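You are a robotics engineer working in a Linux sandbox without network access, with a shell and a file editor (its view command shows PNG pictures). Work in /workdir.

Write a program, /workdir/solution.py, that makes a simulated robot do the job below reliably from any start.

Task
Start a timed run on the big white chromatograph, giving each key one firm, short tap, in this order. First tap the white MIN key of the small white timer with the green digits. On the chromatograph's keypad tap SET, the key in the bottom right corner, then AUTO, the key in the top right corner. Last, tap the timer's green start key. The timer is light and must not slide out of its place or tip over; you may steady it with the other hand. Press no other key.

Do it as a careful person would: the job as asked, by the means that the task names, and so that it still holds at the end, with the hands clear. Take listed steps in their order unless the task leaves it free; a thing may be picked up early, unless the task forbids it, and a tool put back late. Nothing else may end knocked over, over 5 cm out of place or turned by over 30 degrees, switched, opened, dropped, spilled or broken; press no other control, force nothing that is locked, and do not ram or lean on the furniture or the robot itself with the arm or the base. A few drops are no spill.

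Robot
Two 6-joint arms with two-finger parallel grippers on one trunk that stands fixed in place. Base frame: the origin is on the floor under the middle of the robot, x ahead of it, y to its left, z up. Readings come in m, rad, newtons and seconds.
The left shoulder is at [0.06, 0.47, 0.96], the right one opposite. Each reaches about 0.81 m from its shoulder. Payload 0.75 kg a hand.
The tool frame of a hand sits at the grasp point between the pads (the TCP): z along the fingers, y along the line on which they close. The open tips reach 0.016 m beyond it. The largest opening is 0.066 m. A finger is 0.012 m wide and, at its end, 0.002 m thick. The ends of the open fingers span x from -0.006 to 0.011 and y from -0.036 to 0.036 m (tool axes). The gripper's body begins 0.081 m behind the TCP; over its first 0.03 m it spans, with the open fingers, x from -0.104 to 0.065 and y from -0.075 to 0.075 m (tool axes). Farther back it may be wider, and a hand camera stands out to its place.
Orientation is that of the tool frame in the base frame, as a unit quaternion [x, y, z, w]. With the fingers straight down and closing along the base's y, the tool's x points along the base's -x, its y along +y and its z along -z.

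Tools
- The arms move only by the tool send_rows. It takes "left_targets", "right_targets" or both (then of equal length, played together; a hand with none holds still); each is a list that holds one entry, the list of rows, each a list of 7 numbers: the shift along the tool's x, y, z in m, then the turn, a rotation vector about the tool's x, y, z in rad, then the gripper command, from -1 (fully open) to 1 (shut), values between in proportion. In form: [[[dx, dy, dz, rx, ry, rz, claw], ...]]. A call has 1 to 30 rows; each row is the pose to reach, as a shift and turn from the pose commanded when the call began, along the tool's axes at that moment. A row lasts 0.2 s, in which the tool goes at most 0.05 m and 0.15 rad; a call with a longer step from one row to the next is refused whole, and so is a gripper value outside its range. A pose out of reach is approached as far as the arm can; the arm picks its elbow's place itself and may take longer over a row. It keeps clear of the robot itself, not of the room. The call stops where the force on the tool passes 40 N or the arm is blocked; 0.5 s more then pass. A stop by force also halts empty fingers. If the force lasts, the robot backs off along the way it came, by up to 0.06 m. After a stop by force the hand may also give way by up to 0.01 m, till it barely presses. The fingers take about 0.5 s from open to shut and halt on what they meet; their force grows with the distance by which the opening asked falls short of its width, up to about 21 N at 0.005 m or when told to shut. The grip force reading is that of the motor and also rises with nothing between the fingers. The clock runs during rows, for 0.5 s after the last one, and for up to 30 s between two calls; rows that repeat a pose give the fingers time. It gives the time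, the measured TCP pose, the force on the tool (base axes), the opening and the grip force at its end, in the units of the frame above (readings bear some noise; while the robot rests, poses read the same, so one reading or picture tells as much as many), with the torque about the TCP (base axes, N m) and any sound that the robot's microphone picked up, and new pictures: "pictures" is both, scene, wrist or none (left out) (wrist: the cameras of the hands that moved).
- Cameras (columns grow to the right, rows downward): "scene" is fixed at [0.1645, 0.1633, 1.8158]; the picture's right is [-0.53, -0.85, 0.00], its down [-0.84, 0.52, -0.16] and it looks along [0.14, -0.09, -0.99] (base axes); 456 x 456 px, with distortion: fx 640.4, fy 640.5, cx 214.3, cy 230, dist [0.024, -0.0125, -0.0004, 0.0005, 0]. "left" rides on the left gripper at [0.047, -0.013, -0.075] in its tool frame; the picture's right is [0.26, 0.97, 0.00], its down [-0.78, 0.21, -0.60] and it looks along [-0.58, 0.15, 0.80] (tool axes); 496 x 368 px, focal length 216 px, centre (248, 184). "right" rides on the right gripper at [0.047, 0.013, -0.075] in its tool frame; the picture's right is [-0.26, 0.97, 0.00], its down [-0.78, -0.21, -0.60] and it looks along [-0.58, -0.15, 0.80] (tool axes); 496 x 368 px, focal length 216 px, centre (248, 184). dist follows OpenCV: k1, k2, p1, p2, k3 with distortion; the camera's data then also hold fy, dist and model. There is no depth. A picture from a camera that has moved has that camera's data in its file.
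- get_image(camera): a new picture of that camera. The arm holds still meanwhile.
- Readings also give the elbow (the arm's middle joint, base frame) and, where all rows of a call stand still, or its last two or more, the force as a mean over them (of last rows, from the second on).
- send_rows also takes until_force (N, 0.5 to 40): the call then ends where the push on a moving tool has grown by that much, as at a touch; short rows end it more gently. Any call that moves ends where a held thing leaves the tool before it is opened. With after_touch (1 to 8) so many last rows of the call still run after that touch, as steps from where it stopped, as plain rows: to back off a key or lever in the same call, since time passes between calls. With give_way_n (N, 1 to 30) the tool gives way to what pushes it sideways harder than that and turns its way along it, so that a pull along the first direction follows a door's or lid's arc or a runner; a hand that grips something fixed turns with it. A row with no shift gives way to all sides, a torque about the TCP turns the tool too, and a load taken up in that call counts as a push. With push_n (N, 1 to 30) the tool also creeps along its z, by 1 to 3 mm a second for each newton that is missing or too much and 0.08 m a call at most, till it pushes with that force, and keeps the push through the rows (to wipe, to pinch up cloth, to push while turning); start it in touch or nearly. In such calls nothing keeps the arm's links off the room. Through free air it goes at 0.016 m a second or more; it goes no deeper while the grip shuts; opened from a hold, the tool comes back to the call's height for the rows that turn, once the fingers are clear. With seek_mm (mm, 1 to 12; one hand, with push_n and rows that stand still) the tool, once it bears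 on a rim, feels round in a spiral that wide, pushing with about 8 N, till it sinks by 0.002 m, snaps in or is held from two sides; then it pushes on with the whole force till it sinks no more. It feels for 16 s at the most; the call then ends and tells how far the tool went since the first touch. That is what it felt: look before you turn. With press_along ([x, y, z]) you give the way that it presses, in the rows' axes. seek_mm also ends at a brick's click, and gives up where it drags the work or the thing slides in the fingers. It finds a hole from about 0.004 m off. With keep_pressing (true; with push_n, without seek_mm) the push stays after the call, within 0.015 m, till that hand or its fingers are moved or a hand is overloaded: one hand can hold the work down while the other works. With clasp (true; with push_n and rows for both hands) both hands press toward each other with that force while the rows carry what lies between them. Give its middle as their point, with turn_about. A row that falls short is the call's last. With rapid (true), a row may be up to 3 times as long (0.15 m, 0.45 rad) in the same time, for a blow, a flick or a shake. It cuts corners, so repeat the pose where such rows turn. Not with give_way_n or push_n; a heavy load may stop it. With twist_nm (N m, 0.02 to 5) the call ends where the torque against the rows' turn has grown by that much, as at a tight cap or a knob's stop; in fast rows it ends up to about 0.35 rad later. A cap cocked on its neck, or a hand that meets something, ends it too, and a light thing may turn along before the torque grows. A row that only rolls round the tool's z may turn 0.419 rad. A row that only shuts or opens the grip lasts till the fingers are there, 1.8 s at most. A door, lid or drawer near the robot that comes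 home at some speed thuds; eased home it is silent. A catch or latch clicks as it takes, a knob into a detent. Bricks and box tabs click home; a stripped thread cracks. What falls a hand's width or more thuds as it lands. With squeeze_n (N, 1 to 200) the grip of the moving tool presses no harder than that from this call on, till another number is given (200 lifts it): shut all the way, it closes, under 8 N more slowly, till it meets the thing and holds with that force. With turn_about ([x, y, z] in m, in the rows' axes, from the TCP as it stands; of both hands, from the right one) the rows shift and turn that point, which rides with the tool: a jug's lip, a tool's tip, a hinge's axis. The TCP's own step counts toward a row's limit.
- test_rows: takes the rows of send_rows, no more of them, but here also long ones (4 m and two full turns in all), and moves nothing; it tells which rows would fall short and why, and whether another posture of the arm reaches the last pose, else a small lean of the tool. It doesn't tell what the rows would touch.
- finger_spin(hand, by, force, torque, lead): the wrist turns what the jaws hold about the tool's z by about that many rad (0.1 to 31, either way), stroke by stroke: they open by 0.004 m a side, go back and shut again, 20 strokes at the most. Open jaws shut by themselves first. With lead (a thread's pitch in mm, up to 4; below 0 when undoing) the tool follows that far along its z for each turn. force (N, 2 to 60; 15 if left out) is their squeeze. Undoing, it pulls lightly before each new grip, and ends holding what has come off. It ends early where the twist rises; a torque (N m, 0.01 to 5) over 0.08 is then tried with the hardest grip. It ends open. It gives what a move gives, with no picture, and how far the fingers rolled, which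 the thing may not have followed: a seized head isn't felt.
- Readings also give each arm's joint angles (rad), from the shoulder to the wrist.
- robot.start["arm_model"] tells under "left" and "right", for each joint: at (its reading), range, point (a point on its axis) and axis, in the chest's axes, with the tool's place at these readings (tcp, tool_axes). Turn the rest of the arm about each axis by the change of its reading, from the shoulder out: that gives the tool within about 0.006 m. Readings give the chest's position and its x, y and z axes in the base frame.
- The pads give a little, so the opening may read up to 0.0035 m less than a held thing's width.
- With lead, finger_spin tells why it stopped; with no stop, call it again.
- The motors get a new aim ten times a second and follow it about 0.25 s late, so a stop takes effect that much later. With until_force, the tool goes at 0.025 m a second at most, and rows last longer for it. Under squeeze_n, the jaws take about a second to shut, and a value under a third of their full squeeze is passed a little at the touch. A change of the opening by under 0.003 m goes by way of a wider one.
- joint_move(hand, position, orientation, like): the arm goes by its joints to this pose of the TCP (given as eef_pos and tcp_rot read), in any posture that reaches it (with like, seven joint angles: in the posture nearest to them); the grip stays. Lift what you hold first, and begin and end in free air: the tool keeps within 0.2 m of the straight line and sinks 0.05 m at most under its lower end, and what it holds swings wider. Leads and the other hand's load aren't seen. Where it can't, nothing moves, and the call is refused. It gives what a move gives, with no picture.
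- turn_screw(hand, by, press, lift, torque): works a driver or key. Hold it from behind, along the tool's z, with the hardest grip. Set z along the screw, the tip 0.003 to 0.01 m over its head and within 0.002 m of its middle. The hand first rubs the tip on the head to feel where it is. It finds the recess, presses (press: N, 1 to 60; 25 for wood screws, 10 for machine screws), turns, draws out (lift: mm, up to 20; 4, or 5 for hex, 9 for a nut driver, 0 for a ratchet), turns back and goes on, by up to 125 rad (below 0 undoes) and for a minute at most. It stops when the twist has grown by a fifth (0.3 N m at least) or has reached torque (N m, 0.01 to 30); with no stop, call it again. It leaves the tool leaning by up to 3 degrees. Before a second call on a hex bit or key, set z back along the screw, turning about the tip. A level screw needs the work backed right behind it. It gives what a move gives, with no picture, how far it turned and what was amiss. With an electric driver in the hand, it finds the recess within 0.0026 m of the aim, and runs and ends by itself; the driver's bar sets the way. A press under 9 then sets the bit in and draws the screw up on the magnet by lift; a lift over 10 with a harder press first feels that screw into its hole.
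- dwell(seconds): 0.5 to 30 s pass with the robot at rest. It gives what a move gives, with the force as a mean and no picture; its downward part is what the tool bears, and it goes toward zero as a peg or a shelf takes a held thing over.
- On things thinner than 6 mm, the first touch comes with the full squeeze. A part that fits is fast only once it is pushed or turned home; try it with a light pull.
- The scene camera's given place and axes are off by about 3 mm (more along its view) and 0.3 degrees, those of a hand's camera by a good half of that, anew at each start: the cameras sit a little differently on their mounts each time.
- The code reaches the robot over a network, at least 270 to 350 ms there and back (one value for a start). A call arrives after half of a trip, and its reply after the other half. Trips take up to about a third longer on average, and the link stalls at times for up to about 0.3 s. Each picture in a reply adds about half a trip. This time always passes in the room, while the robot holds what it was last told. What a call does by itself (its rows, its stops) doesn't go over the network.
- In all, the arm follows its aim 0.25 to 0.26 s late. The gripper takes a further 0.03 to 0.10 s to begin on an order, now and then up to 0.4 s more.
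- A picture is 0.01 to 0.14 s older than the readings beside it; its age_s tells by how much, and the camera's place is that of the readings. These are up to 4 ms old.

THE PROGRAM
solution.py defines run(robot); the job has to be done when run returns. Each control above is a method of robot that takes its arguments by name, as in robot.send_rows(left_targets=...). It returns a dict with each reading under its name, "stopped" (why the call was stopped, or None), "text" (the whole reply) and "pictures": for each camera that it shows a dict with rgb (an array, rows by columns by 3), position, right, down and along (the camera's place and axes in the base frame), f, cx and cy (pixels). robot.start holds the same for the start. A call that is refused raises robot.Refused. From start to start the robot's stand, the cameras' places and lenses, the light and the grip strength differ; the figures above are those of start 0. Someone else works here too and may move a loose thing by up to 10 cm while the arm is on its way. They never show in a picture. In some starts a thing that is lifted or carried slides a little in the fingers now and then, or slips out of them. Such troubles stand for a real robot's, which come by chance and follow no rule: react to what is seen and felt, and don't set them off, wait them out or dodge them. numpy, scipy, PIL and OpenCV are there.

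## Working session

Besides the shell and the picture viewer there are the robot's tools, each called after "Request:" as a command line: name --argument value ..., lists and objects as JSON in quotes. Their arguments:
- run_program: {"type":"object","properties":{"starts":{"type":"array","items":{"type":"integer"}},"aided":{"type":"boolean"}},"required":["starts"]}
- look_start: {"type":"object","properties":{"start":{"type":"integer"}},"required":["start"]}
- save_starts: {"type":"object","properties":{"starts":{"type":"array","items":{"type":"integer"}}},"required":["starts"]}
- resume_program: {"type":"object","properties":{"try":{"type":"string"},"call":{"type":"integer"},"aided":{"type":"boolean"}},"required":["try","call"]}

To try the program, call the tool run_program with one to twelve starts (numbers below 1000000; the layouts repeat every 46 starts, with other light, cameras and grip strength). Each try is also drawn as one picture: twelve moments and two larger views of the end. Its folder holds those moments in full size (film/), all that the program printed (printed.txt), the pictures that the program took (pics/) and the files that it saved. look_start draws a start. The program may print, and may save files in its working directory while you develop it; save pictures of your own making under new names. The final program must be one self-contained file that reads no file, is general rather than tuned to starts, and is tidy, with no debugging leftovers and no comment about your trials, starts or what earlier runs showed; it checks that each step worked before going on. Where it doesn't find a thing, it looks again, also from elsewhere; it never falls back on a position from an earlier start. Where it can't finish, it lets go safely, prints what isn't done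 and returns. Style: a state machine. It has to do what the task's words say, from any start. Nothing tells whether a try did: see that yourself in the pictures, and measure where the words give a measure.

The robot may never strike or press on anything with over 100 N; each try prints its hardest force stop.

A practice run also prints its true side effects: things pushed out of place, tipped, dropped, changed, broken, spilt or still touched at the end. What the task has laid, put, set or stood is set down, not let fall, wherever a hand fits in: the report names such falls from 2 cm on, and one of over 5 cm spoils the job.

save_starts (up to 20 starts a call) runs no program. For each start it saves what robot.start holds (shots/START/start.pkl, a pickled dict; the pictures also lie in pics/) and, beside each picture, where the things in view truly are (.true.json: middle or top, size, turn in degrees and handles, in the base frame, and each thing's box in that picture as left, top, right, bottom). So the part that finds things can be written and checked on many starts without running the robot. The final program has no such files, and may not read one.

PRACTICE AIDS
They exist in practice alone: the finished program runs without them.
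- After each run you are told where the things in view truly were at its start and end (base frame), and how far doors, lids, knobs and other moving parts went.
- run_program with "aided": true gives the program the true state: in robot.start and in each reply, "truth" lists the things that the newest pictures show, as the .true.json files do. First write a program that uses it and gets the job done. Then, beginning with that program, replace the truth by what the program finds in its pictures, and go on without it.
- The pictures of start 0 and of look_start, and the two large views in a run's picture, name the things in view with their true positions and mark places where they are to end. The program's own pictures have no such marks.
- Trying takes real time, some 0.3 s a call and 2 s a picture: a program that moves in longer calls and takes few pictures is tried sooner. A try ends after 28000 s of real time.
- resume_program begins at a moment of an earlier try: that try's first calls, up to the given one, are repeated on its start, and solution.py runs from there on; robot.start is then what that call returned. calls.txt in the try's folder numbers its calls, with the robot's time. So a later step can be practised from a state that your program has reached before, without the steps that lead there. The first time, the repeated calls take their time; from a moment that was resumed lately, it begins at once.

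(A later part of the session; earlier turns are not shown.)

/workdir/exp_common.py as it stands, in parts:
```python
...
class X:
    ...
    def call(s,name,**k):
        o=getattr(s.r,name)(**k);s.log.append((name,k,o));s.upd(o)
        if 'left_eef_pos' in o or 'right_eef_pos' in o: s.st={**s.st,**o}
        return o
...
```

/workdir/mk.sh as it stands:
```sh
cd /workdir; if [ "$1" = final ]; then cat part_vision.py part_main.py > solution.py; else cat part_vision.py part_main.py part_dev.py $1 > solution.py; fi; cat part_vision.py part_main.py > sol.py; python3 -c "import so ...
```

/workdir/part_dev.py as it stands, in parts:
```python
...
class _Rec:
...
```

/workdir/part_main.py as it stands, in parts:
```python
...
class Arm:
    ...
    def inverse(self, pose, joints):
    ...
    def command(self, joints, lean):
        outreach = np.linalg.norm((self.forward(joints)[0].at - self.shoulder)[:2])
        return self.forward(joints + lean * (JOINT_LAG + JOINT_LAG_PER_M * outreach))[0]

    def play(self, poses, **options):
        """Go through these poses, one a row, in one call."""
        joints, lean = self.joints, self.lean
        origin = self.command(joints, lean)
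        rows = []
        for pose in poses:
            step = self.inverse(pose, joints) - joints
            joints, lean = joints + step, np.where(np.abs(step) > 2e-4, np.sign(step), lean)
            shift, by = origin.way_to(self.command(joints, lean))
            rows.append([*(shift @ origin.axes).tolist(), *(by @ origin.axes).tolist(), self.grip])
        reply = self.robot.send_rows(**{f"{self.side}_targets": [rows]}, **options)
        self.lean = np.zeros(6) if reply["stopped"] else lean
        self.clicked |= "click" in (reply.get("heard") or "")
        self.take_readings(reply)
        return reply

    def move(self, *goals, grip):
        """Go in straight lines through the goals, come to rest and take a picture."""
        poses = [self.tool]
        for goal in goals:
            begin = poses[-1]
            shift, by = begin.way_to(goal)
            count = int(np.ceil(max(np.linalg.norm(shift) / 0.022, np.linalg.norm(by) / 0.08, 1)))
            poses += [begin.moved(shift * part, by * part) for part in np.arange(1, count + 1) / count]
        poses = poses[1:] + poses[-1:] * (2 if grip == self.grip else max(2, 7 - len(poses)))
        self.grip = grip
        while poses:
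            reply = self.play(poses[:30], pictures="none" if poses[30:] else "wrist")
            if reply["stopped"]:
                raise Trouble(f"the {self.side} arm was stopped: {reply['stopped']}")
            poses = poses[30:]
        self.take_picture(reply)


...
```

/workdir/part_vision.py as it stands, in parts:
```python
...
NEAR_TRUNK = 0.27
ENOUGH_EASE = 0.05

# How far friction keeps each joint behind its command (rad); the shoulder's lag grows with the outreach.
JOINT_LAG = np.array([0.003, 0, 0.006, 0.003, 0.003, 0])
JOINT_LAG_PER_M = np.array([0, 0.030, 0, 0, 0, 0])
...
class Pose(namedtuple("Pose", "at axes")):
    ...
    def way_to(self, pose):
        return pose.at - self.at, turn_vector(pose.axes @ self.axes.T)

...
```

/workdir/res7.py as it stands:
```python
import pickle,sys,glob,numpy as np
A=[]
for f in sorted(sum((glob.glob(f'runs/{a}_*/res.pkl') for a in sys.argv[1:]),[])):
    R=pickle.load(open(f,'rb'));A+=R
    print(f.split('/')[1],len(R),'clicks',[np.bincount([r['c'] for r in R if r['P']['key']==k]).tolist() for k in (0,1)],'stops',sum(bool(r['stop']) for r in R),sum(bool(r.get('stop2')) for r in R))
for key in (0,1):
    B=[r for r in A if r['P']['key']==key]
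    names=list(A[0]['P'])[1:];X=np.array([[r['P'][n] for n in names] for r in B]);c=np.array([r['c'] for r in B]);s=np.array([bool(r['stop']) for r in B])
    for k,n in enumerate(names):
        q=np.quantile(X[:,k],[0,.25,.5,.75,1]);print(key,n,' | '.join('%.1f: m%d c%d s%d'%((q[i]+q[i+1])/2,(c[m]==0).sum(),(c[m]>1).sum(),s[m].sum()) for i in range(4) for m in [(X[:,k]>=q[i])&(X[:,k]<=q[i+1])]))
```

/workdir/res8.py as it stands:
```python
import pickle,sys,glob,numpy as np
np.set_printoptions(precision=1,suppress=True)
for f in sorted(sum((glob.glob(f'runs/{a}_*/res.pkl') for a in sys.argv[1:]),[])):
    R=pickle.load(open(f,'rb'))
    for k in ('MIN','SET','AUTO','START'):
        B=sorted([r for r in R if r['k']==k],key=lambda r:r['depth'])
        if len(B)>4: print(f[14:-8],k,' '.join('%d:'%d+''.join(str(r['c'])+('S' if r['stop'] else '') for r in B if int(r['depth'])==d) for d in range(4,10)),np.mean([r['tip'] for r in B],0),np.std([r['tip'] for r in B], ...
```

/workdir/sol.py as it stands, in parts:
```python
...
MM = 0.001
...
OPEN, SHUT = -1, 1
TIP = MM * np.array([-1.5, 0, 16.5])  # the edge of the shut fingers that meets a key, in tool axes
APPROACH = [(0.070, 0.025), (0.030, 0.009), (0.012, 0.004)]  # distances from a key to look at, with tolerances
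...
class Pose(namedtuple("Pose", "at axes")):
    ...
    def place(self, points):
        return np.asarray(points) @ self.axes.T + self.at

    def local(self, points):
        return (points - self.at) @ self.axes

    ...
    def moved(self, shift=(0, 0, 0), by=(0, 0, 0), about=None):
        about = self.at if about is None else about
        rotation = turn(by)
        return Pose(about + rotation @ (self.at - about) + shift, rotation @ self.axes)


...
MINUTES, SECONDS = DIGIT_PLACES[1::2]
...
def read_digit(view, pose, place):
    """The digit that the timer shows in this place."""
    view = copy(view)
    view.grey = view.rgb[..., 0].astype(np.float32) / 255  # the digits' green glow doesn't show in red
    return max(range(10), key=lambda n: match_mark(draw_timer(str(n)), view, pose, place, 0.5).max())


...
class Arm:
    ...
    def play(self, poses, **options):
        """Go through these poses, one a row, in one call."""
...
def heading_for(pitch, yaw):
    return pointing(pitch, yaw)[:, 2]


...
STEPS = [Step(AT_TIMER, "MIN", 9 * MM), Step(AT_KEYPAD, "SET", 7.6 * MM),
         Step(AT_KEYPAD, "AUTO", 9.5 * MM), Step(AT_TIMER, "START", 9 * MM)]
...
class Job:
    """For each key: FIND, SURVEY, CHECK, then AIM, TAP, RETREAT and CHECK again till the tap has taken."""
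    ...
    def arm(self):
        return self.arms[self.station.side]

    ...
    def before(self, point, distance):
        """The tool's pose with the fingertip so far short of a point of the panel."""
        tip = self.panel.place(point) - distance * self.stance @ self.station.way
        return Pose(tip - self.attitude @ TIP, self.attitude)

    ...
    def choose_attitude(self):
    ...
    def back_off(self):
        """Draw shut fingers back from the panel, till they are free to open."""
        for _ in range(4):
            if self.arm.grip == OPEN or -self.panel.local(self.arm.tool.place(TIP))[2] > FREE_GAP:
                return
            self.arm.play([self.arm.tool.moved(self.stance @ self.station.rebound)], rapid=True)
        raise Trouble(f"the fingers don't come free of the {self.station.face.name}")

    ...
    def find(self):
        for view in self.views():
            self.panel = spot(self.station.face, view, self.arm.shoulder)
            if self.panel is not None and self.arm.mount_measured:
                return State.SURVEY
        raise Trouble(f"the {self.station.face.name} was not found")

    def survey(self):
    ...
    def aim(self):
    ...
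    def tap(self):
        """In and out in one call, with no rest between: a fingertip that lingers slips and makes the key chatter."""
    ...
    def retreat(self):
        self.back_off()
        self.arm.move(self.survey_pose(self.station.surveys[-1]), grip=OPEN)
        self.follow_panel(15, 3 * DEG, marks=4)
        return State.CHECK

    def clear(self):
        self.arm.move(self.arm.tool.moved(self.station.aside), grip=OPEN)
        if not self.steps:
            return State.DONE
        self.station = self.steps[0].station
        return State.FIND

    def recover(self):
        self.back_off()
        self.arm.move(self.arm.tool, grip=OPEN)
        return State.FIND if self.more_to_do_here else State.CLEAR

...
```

Request:
run_program --starts '[101,102]' --aided true

```text
start 101: the program ran to its end; ended at 430 s after 221 calls; force stops 0; side effects: none; picture: runs/034_start101/film.png
truly, at the start (base frame, m): timer min key middle [0.501, 0.0, 0.738], slid to -0.0 (shut 0.0, open 0.002); set key on the white chromatograph middle [0.432, 0.188, 0.837], slid to -0.0 (shut 0.0, open 0.002); auto key on the white chromatograph middle [0.432, 0.188, 1.017], slid to -0.0 (shut 0.0, open 0.002); timer start key middle [0.501, -0.03, 0.738], slid to -0.0 (shut 0.0, open 0.002); start key on the white chromatograph middle [0.432, 0.28, 1.017], slid to -0.0 (shut 0.0, open 0.002); stop key on the white chromatograph middle [0.432, 0.234, 1.017], slid to -0.0 (shut 0.0, open 0.002); wash vial middle [0.505, 0.2, 1.223], turned -91.0 degrees; heat key on the white chromatograph middle [0.432, 0.28, 0.981], slid to -0.0 (shut 0.0, open 0.002); cool key on the white chromatograph middle [0.432, 0.234, 0.981], slid to -0.0 (shut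 0.0, open 0.002); sampler carousel middle [0.54, 0.235, 1.214], turned to 0.0 degrees (shut 0.0, open 360.0); disc tray middle [0.502, -0.573, 1.04], slid to 0.0 (shut 0.0, open 0.145); ignite key on the white chromatograph middle [0.432, 0.188, 0.981], slid to -0.0 (shut 0.0, open 0.002); seven key on the white chromatograph middle [0.432, 0.28, 0.945], slid to -0.0 (shut 0.0, open 0.002); eight key on the white chromatograph middle [0.432, 0.234, 0.945], slid to -0.0 (shut 0.0, open 0.002); nine key on the white chromatograph middle [0.432, 0.188, 0.945], slid to -0.0 (shut 0.0, open 0.002); wash vial middle [0.575, 0.2, 1.223], turned -104.0 degrees
truly, at the end (base frame, m): timer min key middle [0.507, 0.011, 0.738], slid to -0.0 (shut 0.0, open 0.002); set key on the white chromatograph middle [0.432, 0.188, 0.837], slid to -0.0 (shut 0.0, open 0.002); auto key on the white chromatograph middle [0.432, 0.188, 1.017], slid to -0.0 (shut 0.0, open 0.002); timer start key middle [0.502, -0.019, 0.738], slid to -0.0 (shut 0.0, open 0.002); bench timer middle [0.525, -0.023, 0.737], turned -101.0 degrees; timer clear key middle [0.496, -0.048, 0.738], slid to -0.0 (shut 0.0, open 0.002); left ctrl key on the keyboard middle [0.609, 0.079, 0.728], slid to -0.0 (shut 0.0, open 0.003); space key on the keyboard middle [0.605, -0.06, 0.728], slid to -0.0 (shut 0.0, open 0.003); x key on the keyboard middle [0.628, 0.017, 0.728], slid to -0.0 (shut 0.0, open 0.003); c key on the keyboard middle [0.627, -0.004, 0.728], slid to -0.0 (shut 0.0, open 0.003); v key on the keyboard middle [0.626, -0.024, 0.728], slid to -0.0 (shut 0.0, open 0.003); b key on the keyboard middle [0.626, -0.045, 0.728], slid to -0.0 (shut 0.0, open 0.003); left shift key on the keyboard middle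 [0.629, 0.071, 0.728], slid to -0.0 (shut 0.0, open 0.003); n key on the keyboard middle [0.625, -0.065, 0.728], slid to -0.0 (shut 0.0, open 0.003); d key on the keyboard middle [0.648, 0.006, 0.728], slid to -0.0 (shut 0.0, open 0.003); s key on the keyboard middle [0.648, 0.026, 0.728], slid to -0.0 (shut 0.0, open 0.003)
truly, parts that move: timer min key slides from 0 (shut) to 2 (open) mm: -0 at the start, -0 to -0 on the way, -0 at the end; set key on the white chromatograph slides from 0 (shut) to 2 (open) mm: -0 at the start, -0 to -0 on the way, -0 at the end; auto key on the white chromatograph slides from 0 (shut) to 2 (open) mm: -0 at the start, -0 to -0 on the way, -0 at the end; timer start key slides from 0 (shut) to 2 (open) mm: -0 at the start, -0 to -0 on the way, -0 at the end; start key on the white chromatograph slides from 0 (shut) to 2 (open) mm: -0 at the start, -0 to -0 on the way, -0 at the end; stop key on the white chromatograph slides from 0 (shut) to 2 (open) mm: -0 at the start, -0 to -0 on the way, -0 at the end; heat key on the white chromatograph slides from 0 (shut) to 2 (open) mm: -0 at the start, -0 to -0 on the way, -0 at the end; cool key on the white chromatograph slides from 0 (shut) to 2 (open) mm: -0 at the start, -0 to -0 on the way, -0 at the end
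AIM: the fingertip doesn't settle in front of the key
TAP: row 6 steps farther than a row can; nothing moved
AIM: row 1 steps farther than a row can; nothing moved
TAP: row 7 steps farther than a row can; nothing moved
TAP: row 14 steps farther than a row can; nothing moved
TAP: row 15 steps farther than a row can; nothing moved
TAP: row 6 steps farther than a row can; nothing moved

start 102: the program ran to its end; ended at 636 s after 320 calls; force stops 1, the hardest at 40 N; side effects: none; picture: runs/034_start102/film.png
truly, at the start (base frame, m): timer min key middle [0.551, -0.05, 0.738], slid to -0.0 (shut 0.0, open 0.002); set key on the white chromatograph middle [0.482, 0.138, 0.837], slid to -0.0 (shut 0.0, open 0.002); auto key on the white chromatograph middle [0.482, 0.138, 1.017], slid to -0.0 (shut 0.0, open 0.002); timer start key middle [0.551, -0.08, 0.738], slid to -0.0 (shut 0.0, open 0.002); stop key on the white chromatograph middle [0.482, 0.184, 1.017], slid to -0.0 (shut 0.0, open 0.002); start key on the white chromatograph middle [0.482, 0.23, 1.017], slid to -0.0 (shut 0.0, open 0.002); cool key on the white chromatograph middle [0.482, 0.184, 0.981], slid to -0.0 (shut 0.0, open 0.002); ignite key on the white chromatograph middle [0.482, 0.138, 0.981], slid to -0.0 (shut 0.0, open 0.002); heat key on the white chromatograph middle [0.482, 0.23, 0.981], slid to -0.0 (shut 0.0, open 0.002); eight key on the white chromatograph middle [0.482, 0.184, 0.945], slid to -0.0 (shut 0.0, open 0.002); nine key on the white chromatograph middle [0.482, 0.138, 0.945], slid to -0.0 (shut 0.0, open 0.002); seven key on the white chromatograph middle [0.482, 0.23, 0.945], slid to -0.0 (shut 0.0, open 0.002); wash vial middle [0.555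, 0.15, 1.223], turned -91.0 degrees; five key on the white chromatograph middle [0.482, 0.184, 0.909], slid to -0.0 (shut 0.0, open 0.002); six key on the white chromatograph middle [0.482, 0.138, 0.909], slid to -0.0 (shut 0.0, open 0.002); four key on the white chromatograph middle [0.482, 0.23, 0.909], slid to -0.0 (shut 0.0, open 0.002)
truly, at the end (base frame, m): timer min key middle [0.57, -0.027, 0.738], slid to -0.0 (shut 0.0, open 0.002); set key on the white chromatograph middle [0.482, 0.138, 0.837], slid to -0.0 (shut 0.0, open 0.002); auto key on the white chromatograph middle [0.482, 0.138, 1.017], slid to -0.0 (shut 0.0, open 0.002); timer start key middle [0.561, -0.055, 0.738], slid to -0.0 (shut 0.0, open 0.002); stop key on the white chromatograph middle [0.482, 0.184, 1.017], slid to -0.0 (shut 0.0, open 0.002); start key on the white chromatograph middle [0.482, 0.23, 1.017], slid to -0.0 (shut 0.0, open 0.002); cool key on the white chromatograph middle [0.482, 0.184, 0.981], slid to -0.0 (shut 0.0, open 0.002); ignite key on the white chromatograph middle [0.482, 0.138, 0.981], slid to -0.0 (shut 0.0, open 0.002); timer clear key middle [0.552, -0.084, 0.738], slid to -0.0 (shut 0.0, open 0.002); heat key on the white chromatograph middle [0.482, 0.23, 0.981], slid to -0.0 (shut 0.0, open 0.002); eight key on the white chromatograph middle [0.482, 0.184, 0.945], slid to -0.0 (shut 0.0, open 0.002); bench timer middle [0.584, -0.063, 0.737], turned -108.0 degrees; nine key on the white chromatograph middle [0.482, 0.138, 0.945], slid to -0.0 (shut 0.0, open 0.002); seven key on the white chromatograph middle [0.482, 0.23, 0.945], slid to -0.0 (shut 0.0, open 0.002); wash vial middle [0.555, 0.15, 1.223], turned -91.0 degrees; six key on the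 white chromatograph middle [0.482, 0.138, 0.909], slid to -0.0 (shut 0.0, open 0.002)
truly, parts that move: timer min key slides from 0 (shut) to 2 (open) mm: -0 at the start, -0 to 2 on the way, -0 at the end; set key on the white chromatograph slides from 0 (shut) to 2 (open) mm: -0 at the start, -0 to -0 on the way, -0 at the end; auto key on the white chromatograph slides from 0 (shut) to 2 (open) mm: -0 at the start, -0 to -0 on the way, -0 at the end; timer start key slides from 0 (shut) to 2 (open) mm: -0 at the start, -0 to -0 on the way, -0 at the end; stop key on the white chromatograph slides from 0 (shut) to 2 (open) mm: -0 at the start, -0 to -0 on the way, -0 at the end; start key on the white chromatograph slides from 0 (shut) to 2 (open) mm: -0 at the start, -0 to -0 on the way, -0 at the end; cool key on the white chromatograph slides from 0 (shut) to 2 (open) mm: -0 at the start, -0 to -0 on the way, -0 at the end; ignite key on the white chromatograph slides from 0 (shut) to 2 (open) mm: -0 at the start, -0 to -0 on the way, -0 at the end
TAP: row 8 steps farther than a row can; nothing moved
TAP: row 8 steps farther than a row can; nothing moved
```

```bash
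cd /workdir; cat > res12.py <<'E'
import pickle,glob,sys,numpy as np
for f in sorted(glob.glob(f'runs/{sys.argv[1]}_*/res.pkl')):
    R=pickle.load(open(f,'rb'));d0=0
    for i,r in enumerate(R): r['inc']=(r['d']-d0)%10;d0=r['d']
    for m in (0,1):
        B=sorted([r for r in R if r['P']['mode']==m],key=lambda r:r['P']['F'])
        print(f[5:17],m,' '.join('%.1f/%d/%s:%d%d%s'%(r['P']['F'],r['P']['way'],'%.1f'%r['P']['s'] if m else r['P']['N'],r['c'],r['inc'],'S' if r['stop'] else '') for r in B))
    print([r['at'] for r in R[::20]])
print(set(str(r['stop'])[:60] for r in R))
for r in R[:2]: print(r['text'].split('chest axes')[1][-300:],r['dt'])
E
python3 res12.py 034
```

```text
034_start101 0 1.8/48/5:11 1.9/58/6:11 2.2/47/5:21 2.6/51/4:21 3.0/63/7:00 3.4/63/7:11 4.4/65/6:11 4.9/45/6:13 5.4/65/5:11 6.0/45/5:29 6.5/48/5:23 6.6/62/5:21 6.7/55/5:22 6.7/64/7:42 6.8/45/6:11 7.0/46/7:21
034_start101 1 1.5/65/1.7:00 1.8/67/3.2:00 2.1/59/1.0:00 2.3/60/1.9:00 2.5/48/3.3:31 2.8/65/3.3:08 3.1/55/2.7:00 3.2/65/1.4:00 3.6/64/1.9:00 5.4/55/2.5:00 5.6/46/1.7:00 6.4/63/1.8:00 6.4/52/1.1:11 6.6/53/3.0:00 6.9/47/4.0:00
[[0.503, 0.001, 0.738], [0.506, 0.009, 0.738]]
034_start102 0 1.6/61/7:11 1.7/45/5:01 2.3/58/4:01 2.6/63/5:00 3.2/45/5:11 3.5/49/4:21 3.5/47/7:11 3.7/62/7:11 3.8/62/6:11 3.8/45/5:21 3.9/56/5:21 3.9/47/4:13 4.3/50/6:22 4.3/60/6:11 4.4/62/7:22 5.2/50/4:00 5.2/62/7:21 5.5/50/6:11S 5.7/58/4:11 5.8/53/7:22 5.8/65/5:11 6.1/48/5:21 6.2/65/5:11 6.2/66/5:11 6.3/65/4:12 6.3/63/5:11 6.6/65/7:11 6.6/56/5:21 6.7/64/7:21 6.7/61/5:11
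034_start102 1 1.5/61/1.6:00 1.5/49/3.6:00 2.0/61/1.0:00 2.1/49/1.6:00 2.2/47/2.5:01 2.5/48/1.3:00 2.6/47/4.0:00 2.8/61/2.4:11 2.8/65/4.0:00 2.8/63/1.7:00 3.0/48/3.7:00 3.1/55/1.3:00 3.2/55/3.9:00 3.2/63/2.2:08 3.3/50/3.1:11 3.4/62/2.8:01 4.3/65/2.1:00 4.3/52/1.9:22S 4.8/65/3.9:00 5.3/65/1.2:22 5.7/56/2.7:11 5.8/61/2.5:00 5.8/57/3.9:11 5.9/47/3.2:00 6.5/54/2.0:12 6.5/50/3.8:21S 6.6/56/2.2:00 6.7/51/4.0:11 6.8/55/3.3:11 6.8/65/1.3:11
[[0.553, -0.049, 0.738], [0.561, -0.042, 0.738], [0.567, -0.031, 0.738]]
{'None', 'stopped in row 10 (right hand): the force on the tool change', 'stopped in row 6 (right hand): the force on the tool changed', 'stopped in row 6 (right hand): the force on the tool passed '}
: [[1.0, 0.0, 0.0], [0.0, 1.0, 0.0], [0.0, 0.0, 1.0]]
heard: click 2.700000000000001
: [[1.0, 0.0, 0.0], [0.0, 1.0, 0.0], [0.0, 0.0, 1.0]] 2.3000000000000007
```

```bash
cd /workdir && python3 - <<'E'
s=open('part_main.py').read()
old=s[s.index("        rows = []\n        for pose in poses:"):s.index("        self.lean = np.zeros(6) if reply")]
new='''        longest = LONGEST_ROW * (3 if options.get("rapid") else 1)
        rows = [np.zeros(6)]
        for pose in poses:
            step = self.inverse(pose, joints) - joints
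            joints, lean = joints + step, np.where(np.abs(step) > 2e-4, np.sign(step), lean)
            row = (np.array(origin.way_to(self.command(joints, lean))) @ origin.axes).ravel()
            parts = 1 + int(np.linalg.norm((row - rows[-1])[:3]) / longest)
            rows.extend(np.linspace(rows[-1], row, parts + 1)[1:])
        targets = [[[*row.tolist(), self.grip] for row in rows[1:]]]
        reply = self.robot.send_rows(**{f"{self.side}_targets": targets}, **options)
'''
s=s.replace(old,new)
s=s.replace('"""Go through these poses, one a row, in one call."""','"""Go through these poses in one call: one a row, or two rows where the lead makes the step too long."""')
s=s.replace("poses[:30]","poses[:POSES_A_CALL]").replace("poses[30:]","poses[POSES_A_CALL:]")
open('part_main.py','w').write(s)
s=open('part_vision.py').read()
s=s.replace("ENOUGH_EASE = 0.05\n","ENOUGH_EASE = 0.05\nLONGEST_ROW = 0.049\nPOSES_A_CALL = 26\n")
open('part_vision.py','w').write(s)
E
sh mk.sh final; python3 res8.py 016 017 018 019 | grep SET | cut -c1-130; python3 res7.py 022 | cut -c1-150 | head -10
```

```text
022_start20 90 clicks [[0, 36, 8, 0, 1], [0, 45]] stops 2 0
022_start21 90 clicks [[0, 43, 1, 0, 1], [0, 45]] stops 1 0
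022_start24 90 clicks [[0, 43, 2], [1, 44]] stops 1 0
022_start28 90 clicks [[0, 41, 4], [1, 44]] stops 0 0
0 way -9.7: m0 c7 s0 | -5.6: m0 c4 s0 | -1.7: m0 c4 s3 | 2.1: m0 c2 s1
0 wy -1.5: m0 c3 s1 | 2.8: m0 c4 s2 | 7.0: m0 c5 s1 | 11.6: m0 c5 s0
0 depth 7.8: m0 c2 s0 | 8.5: m0 c6 s2 | 9.2: m0 c6 s1 | 10.1: m0 c3 s1
0 ow -6.0: m0 c8 s3 | 2.2: m0 c1 s0 | 10.8: m0 c4 s1 | 19.7: m0 c4 s0
0 oy -21.0: m0 c3 s1 | -12.5: m0 c6 s0 | -3.1: m0 c3 s1 | 5.7: m0 c5 s2
0 ol 50.4: m0 c5 s2 | 54.7: m0 c4 s2 | 58.9: m0 c4 s0 | 63.6: m0 c4 s0Traceback (most recent call last):
  File "/workdir/res8.py", line 6, in <module>
    B=sorted([r for r in R if r['k']==k],key=lambda r:r['depth'])
                              ~^^^^^
KeyError: 'k'
```

```bash
cd /workdir && for r in 019 020; do python3 res8.py $r 2>&1 | grep "SET\|AUTO" | cut -c1-130; done; grep -n "way=\|PRESS_STEP =" runs/020_start20/solution.py | head -5; python3 - <<'E'
import pickle,glob,numpy as np
for f in sorted(glob.glob('runs/022_*/res.pkl')):
    R=[r for r in pickle.load(open(f,'rb')) if r['P']['key']==0]
    print([tuple(round(v,1) for v in list(r['P'].values())[1:])+(r['c'],) for r in R if r['stop']])
for s in (101,106):
  for n,k,o in pickle.load(open(f'runs/032_start{s}/log.pkl','rb')):
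    if k.get('rapid'): h=list(k)[0][:-8];print(s,h,p[h+'_contact_force'],p[h+'_joint angles'],o[h+'_contact_force'])
    p=o
E
grep "tip SET" runs/032_start106/notes.txt
```

```text
20 SET 4:11 5:111111111211 6:12211 7:11111112 8:111 9: [ -0.3   0.4 -11.7] [0.7 1.3 0.8]
20 AUTO 4: 5:001000001 6:111111111 7:11111111111 8:1 9: [  0.2   2.1 -11.8] [0.6 0.8 0.8]
22 SET 4:11 5:00101011111 6:11011111 7:1111111 8:11 9: [  0.9   1.1 -11.5] [0.5 0.4 0.4]
22 AUTO 4:0000 5:001001 6:0111111 7:11111111111 8:11 9: [  1.6   0.9 -11.6] [0.5 0.5 0.5]
24 SET 4:0001 5:01111101 6:111111 7:1111111 8:11111 9: [  0.7   1.4 -11.9] [0.5 0.7 0.4]
24 AUTO 4:0000 5:0000000 6:101011 7:111111 8:1111111 9: [  0.4   0.6 -11.7] [0.5 0.4 0.4]
26:PRESS_STEP = 5.5 * MM  # the fingertip's way in the row that presses a key
522:    way=heading_for(62, -8), rebound=-0.068 * heading_for(70, -25),
528:    way=heading_for(-3, 4), rebound=-0.055 * heading_for(5, -5),
[(-2.0, 7.6, 9.6, -3.0, 3.5, 51.0, 4), (1.8, -0.8, 8.8, 10.1, -18.9, 55.3, 2)]
[(-0.0, 2.0, 8.7, -2.6, 0.5, 54.4, 4)]
[(-3.1, 3.8, 9.8, -2.8, 8.8, 51.1, 1)]
[]
101 right [-13.2, -17.3, 6.1] [0.951, 0.99, 0.0, 1.058, -0.534, 0.691, 0.967] [12.1, 19.4, -4.1]
101 left [-5.9, 7.4, 7.1] [1.023, 0.527, 0.0, 2.26, -2.166, 1.049, 2.571] [4.2, -7.6, -12.0]
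101 left [-8.5, 10.0, -0.7] [1.005, -0.017, 0.0, 2.204, -1.752, 0.798, 1.881] [6.8, -12.4, -3.8]
101 right [-12.1, -15.2, 6.7] [0.925, 0.92, 0.0, 1.206, -0.59, 0.63, 1.038] [12.5, 16.5, -4.5]
106 right [-10.9, -11.9, 5.9] [0.853, 0.855, 0.0, 1.339, -0.497, 0.55, 1.056] [11.3, 12.8, -5.7]
106 left [-6.9, 10.0, 7.2] [1.134, 0.595, 0.0, 2.094, -2.066, 1.026, 2.471] [3.7, -9.7, -11.6]
106 left [-8.1, 11.1, 0.5] [1.11, 0.093, 0.0, 2.042, -1.682, 0.831, 1.817] [5.4, -13.7, -1.7]
106 right [-10.1, -10.4, 7.0] [0.819, 0.784, 0.0, 1.491, -0.571, 0.463, 1.103] [10.9, 12.1, -6.6]
9   tip SET [ -72.3 -128.4  -98.6] marks 14 0.92 stance [ 0.3 -3.3 -5.4] at [422.2 151.7 997.2]
9   tip SET [ -72.3 -128.4  -98.6] marks 14 0.92 stance [ 0.3 -3.3 -5.4] at [422.1 151.7 997.2]
10   tip SET [ -39.1 -135.8 -121.3] marks 14 0.92 stance [ 0.1 -3.2 -5.2] at [423.9 151.2 999.5]
10   tip SET [ -39.1 -135.8 -121.3] marks 14 0.92 stance [ 0.1 -3.2 -5.2] at [423.9 151.2 999.5]
11   tip SET [  3.1  -6.5 -62.3] marks 6 0.92 stance [ 0.1 -2.8 -5.4] at [419.3 148.8 989.5]
12   tip SET [  4.6   1.  -30.6] marks 4 0.87 stance [ 0.3 -2.6 -5.8] at [419.8 151.2 988.7]
13   tip SET [  2.7  -1.  -11.7] marks 3 0.91 stance [ 0.5 -2.6 -5.9] at [419.4 152.6 988. ]
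15   tip SET [ -42.1 -132.5 -126.6] marks 15 0.91 stance [ 0.  -3.1 -5.4] at [423.5 150.  999.2]
```

```bash
cd /workdir && cat > x13.py <<'E'

def run(robot):
    r=_Rec(robot);res=[];G=globals()
    rng=np.random.default_rng(int(abs(robot.start['pictures']['scene']['position'][0])*1e6));U=rng.uniform
    j=Job(r);FULL=list(APPROACH)
    def once(step,P,first):
        j.station=step.station._replace(attitudes=[(P['pitch'],P['yaw'],P['roll'])],way=heading_for(P['way'],P['wy']),rebound=-P['ol']*MM*heading_for(P['ow'],P['oy']))
        j.steps=[step._replace(station=j.station,depth=P['depth']*MM)];G['PRESS_STEP']=P['step']*MM;j.taps=0
        j.choose_attitude()
        if not first:
            a=j.arm;b=a.tool;g=j.before(j.key,.06);sh,by=b.way_to(g);n=int(max(np.linalg.norm(by)/.08,np.linalg.norm(sh)/.02))+1;a.grip=SHUT
            a.play([b.moved(sh*k/n,by*k/n) for k in range(1,n+1)]+[g]*3)
        APPROACH[:]=FULL if first else FULL[1:]
        j.aim();tip=(j.panel.local(j.arm.tool.place(TIP))-j.key)/MM;lean=j.arm.lean.copy();j.tap();o=r.log[-1][2]
        x=dict(k=step.label,P=P,c=(o.get('heard') or '').count('click'),stop=o['stopped'],tip=tip,lean=lean,rows=r.log[-1][1]);res.append(x)
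        j.back_off()
        if step.label=='MIN':
            j.retreat();x.update(d=read_digit(j.arm.view,j.panel,MINUTES),at=([t for t in r.log[-1][2].get('truth') or [] if t['name']=='timer min key'] or [{}])[0].get('centre'))
        del r.log[:-1];_pk.dump(res,open('res.pkl','wb'))
    bad=0
    for step,N in ((STEPS[0],70),(STEPS[1],130)):
        first=True
        for n in range(N):
            try:
                if first: j.station=step.station;j.steps=[step];j.find();j.survey()
                if N==70: P=dict(pitch=U(45,62),yaw=U(2,28),roll=U(-20,20),way=U(62,72),wy=U(-20,0),depth=U(8.5,10),step=6.5,ow=U(62,78),oy=U(-30,-5),ol=U(60,80))
                else: P=dict(pitch=U(8,26),yaw=U(-22,2),roll=U(-5,25),way=U(-6,14),wy=U(-6,12),depth=U(7,9),step=U(5,8),ow=U(0,22),oy=U(-22,4),ol=U(54,76))
                once(step,P,first);first=False
            except Exception as e:
                bad+=1;first=True;res.append(dict(k='err',e=str(e),P=P))
                if bad>25: return
                try: j.recover()
                except Exception: pass
        try: j.retreat();j.clear()
        except Exception: pass
E
sh mk.sh x13.py
```

```text
(no output)
```

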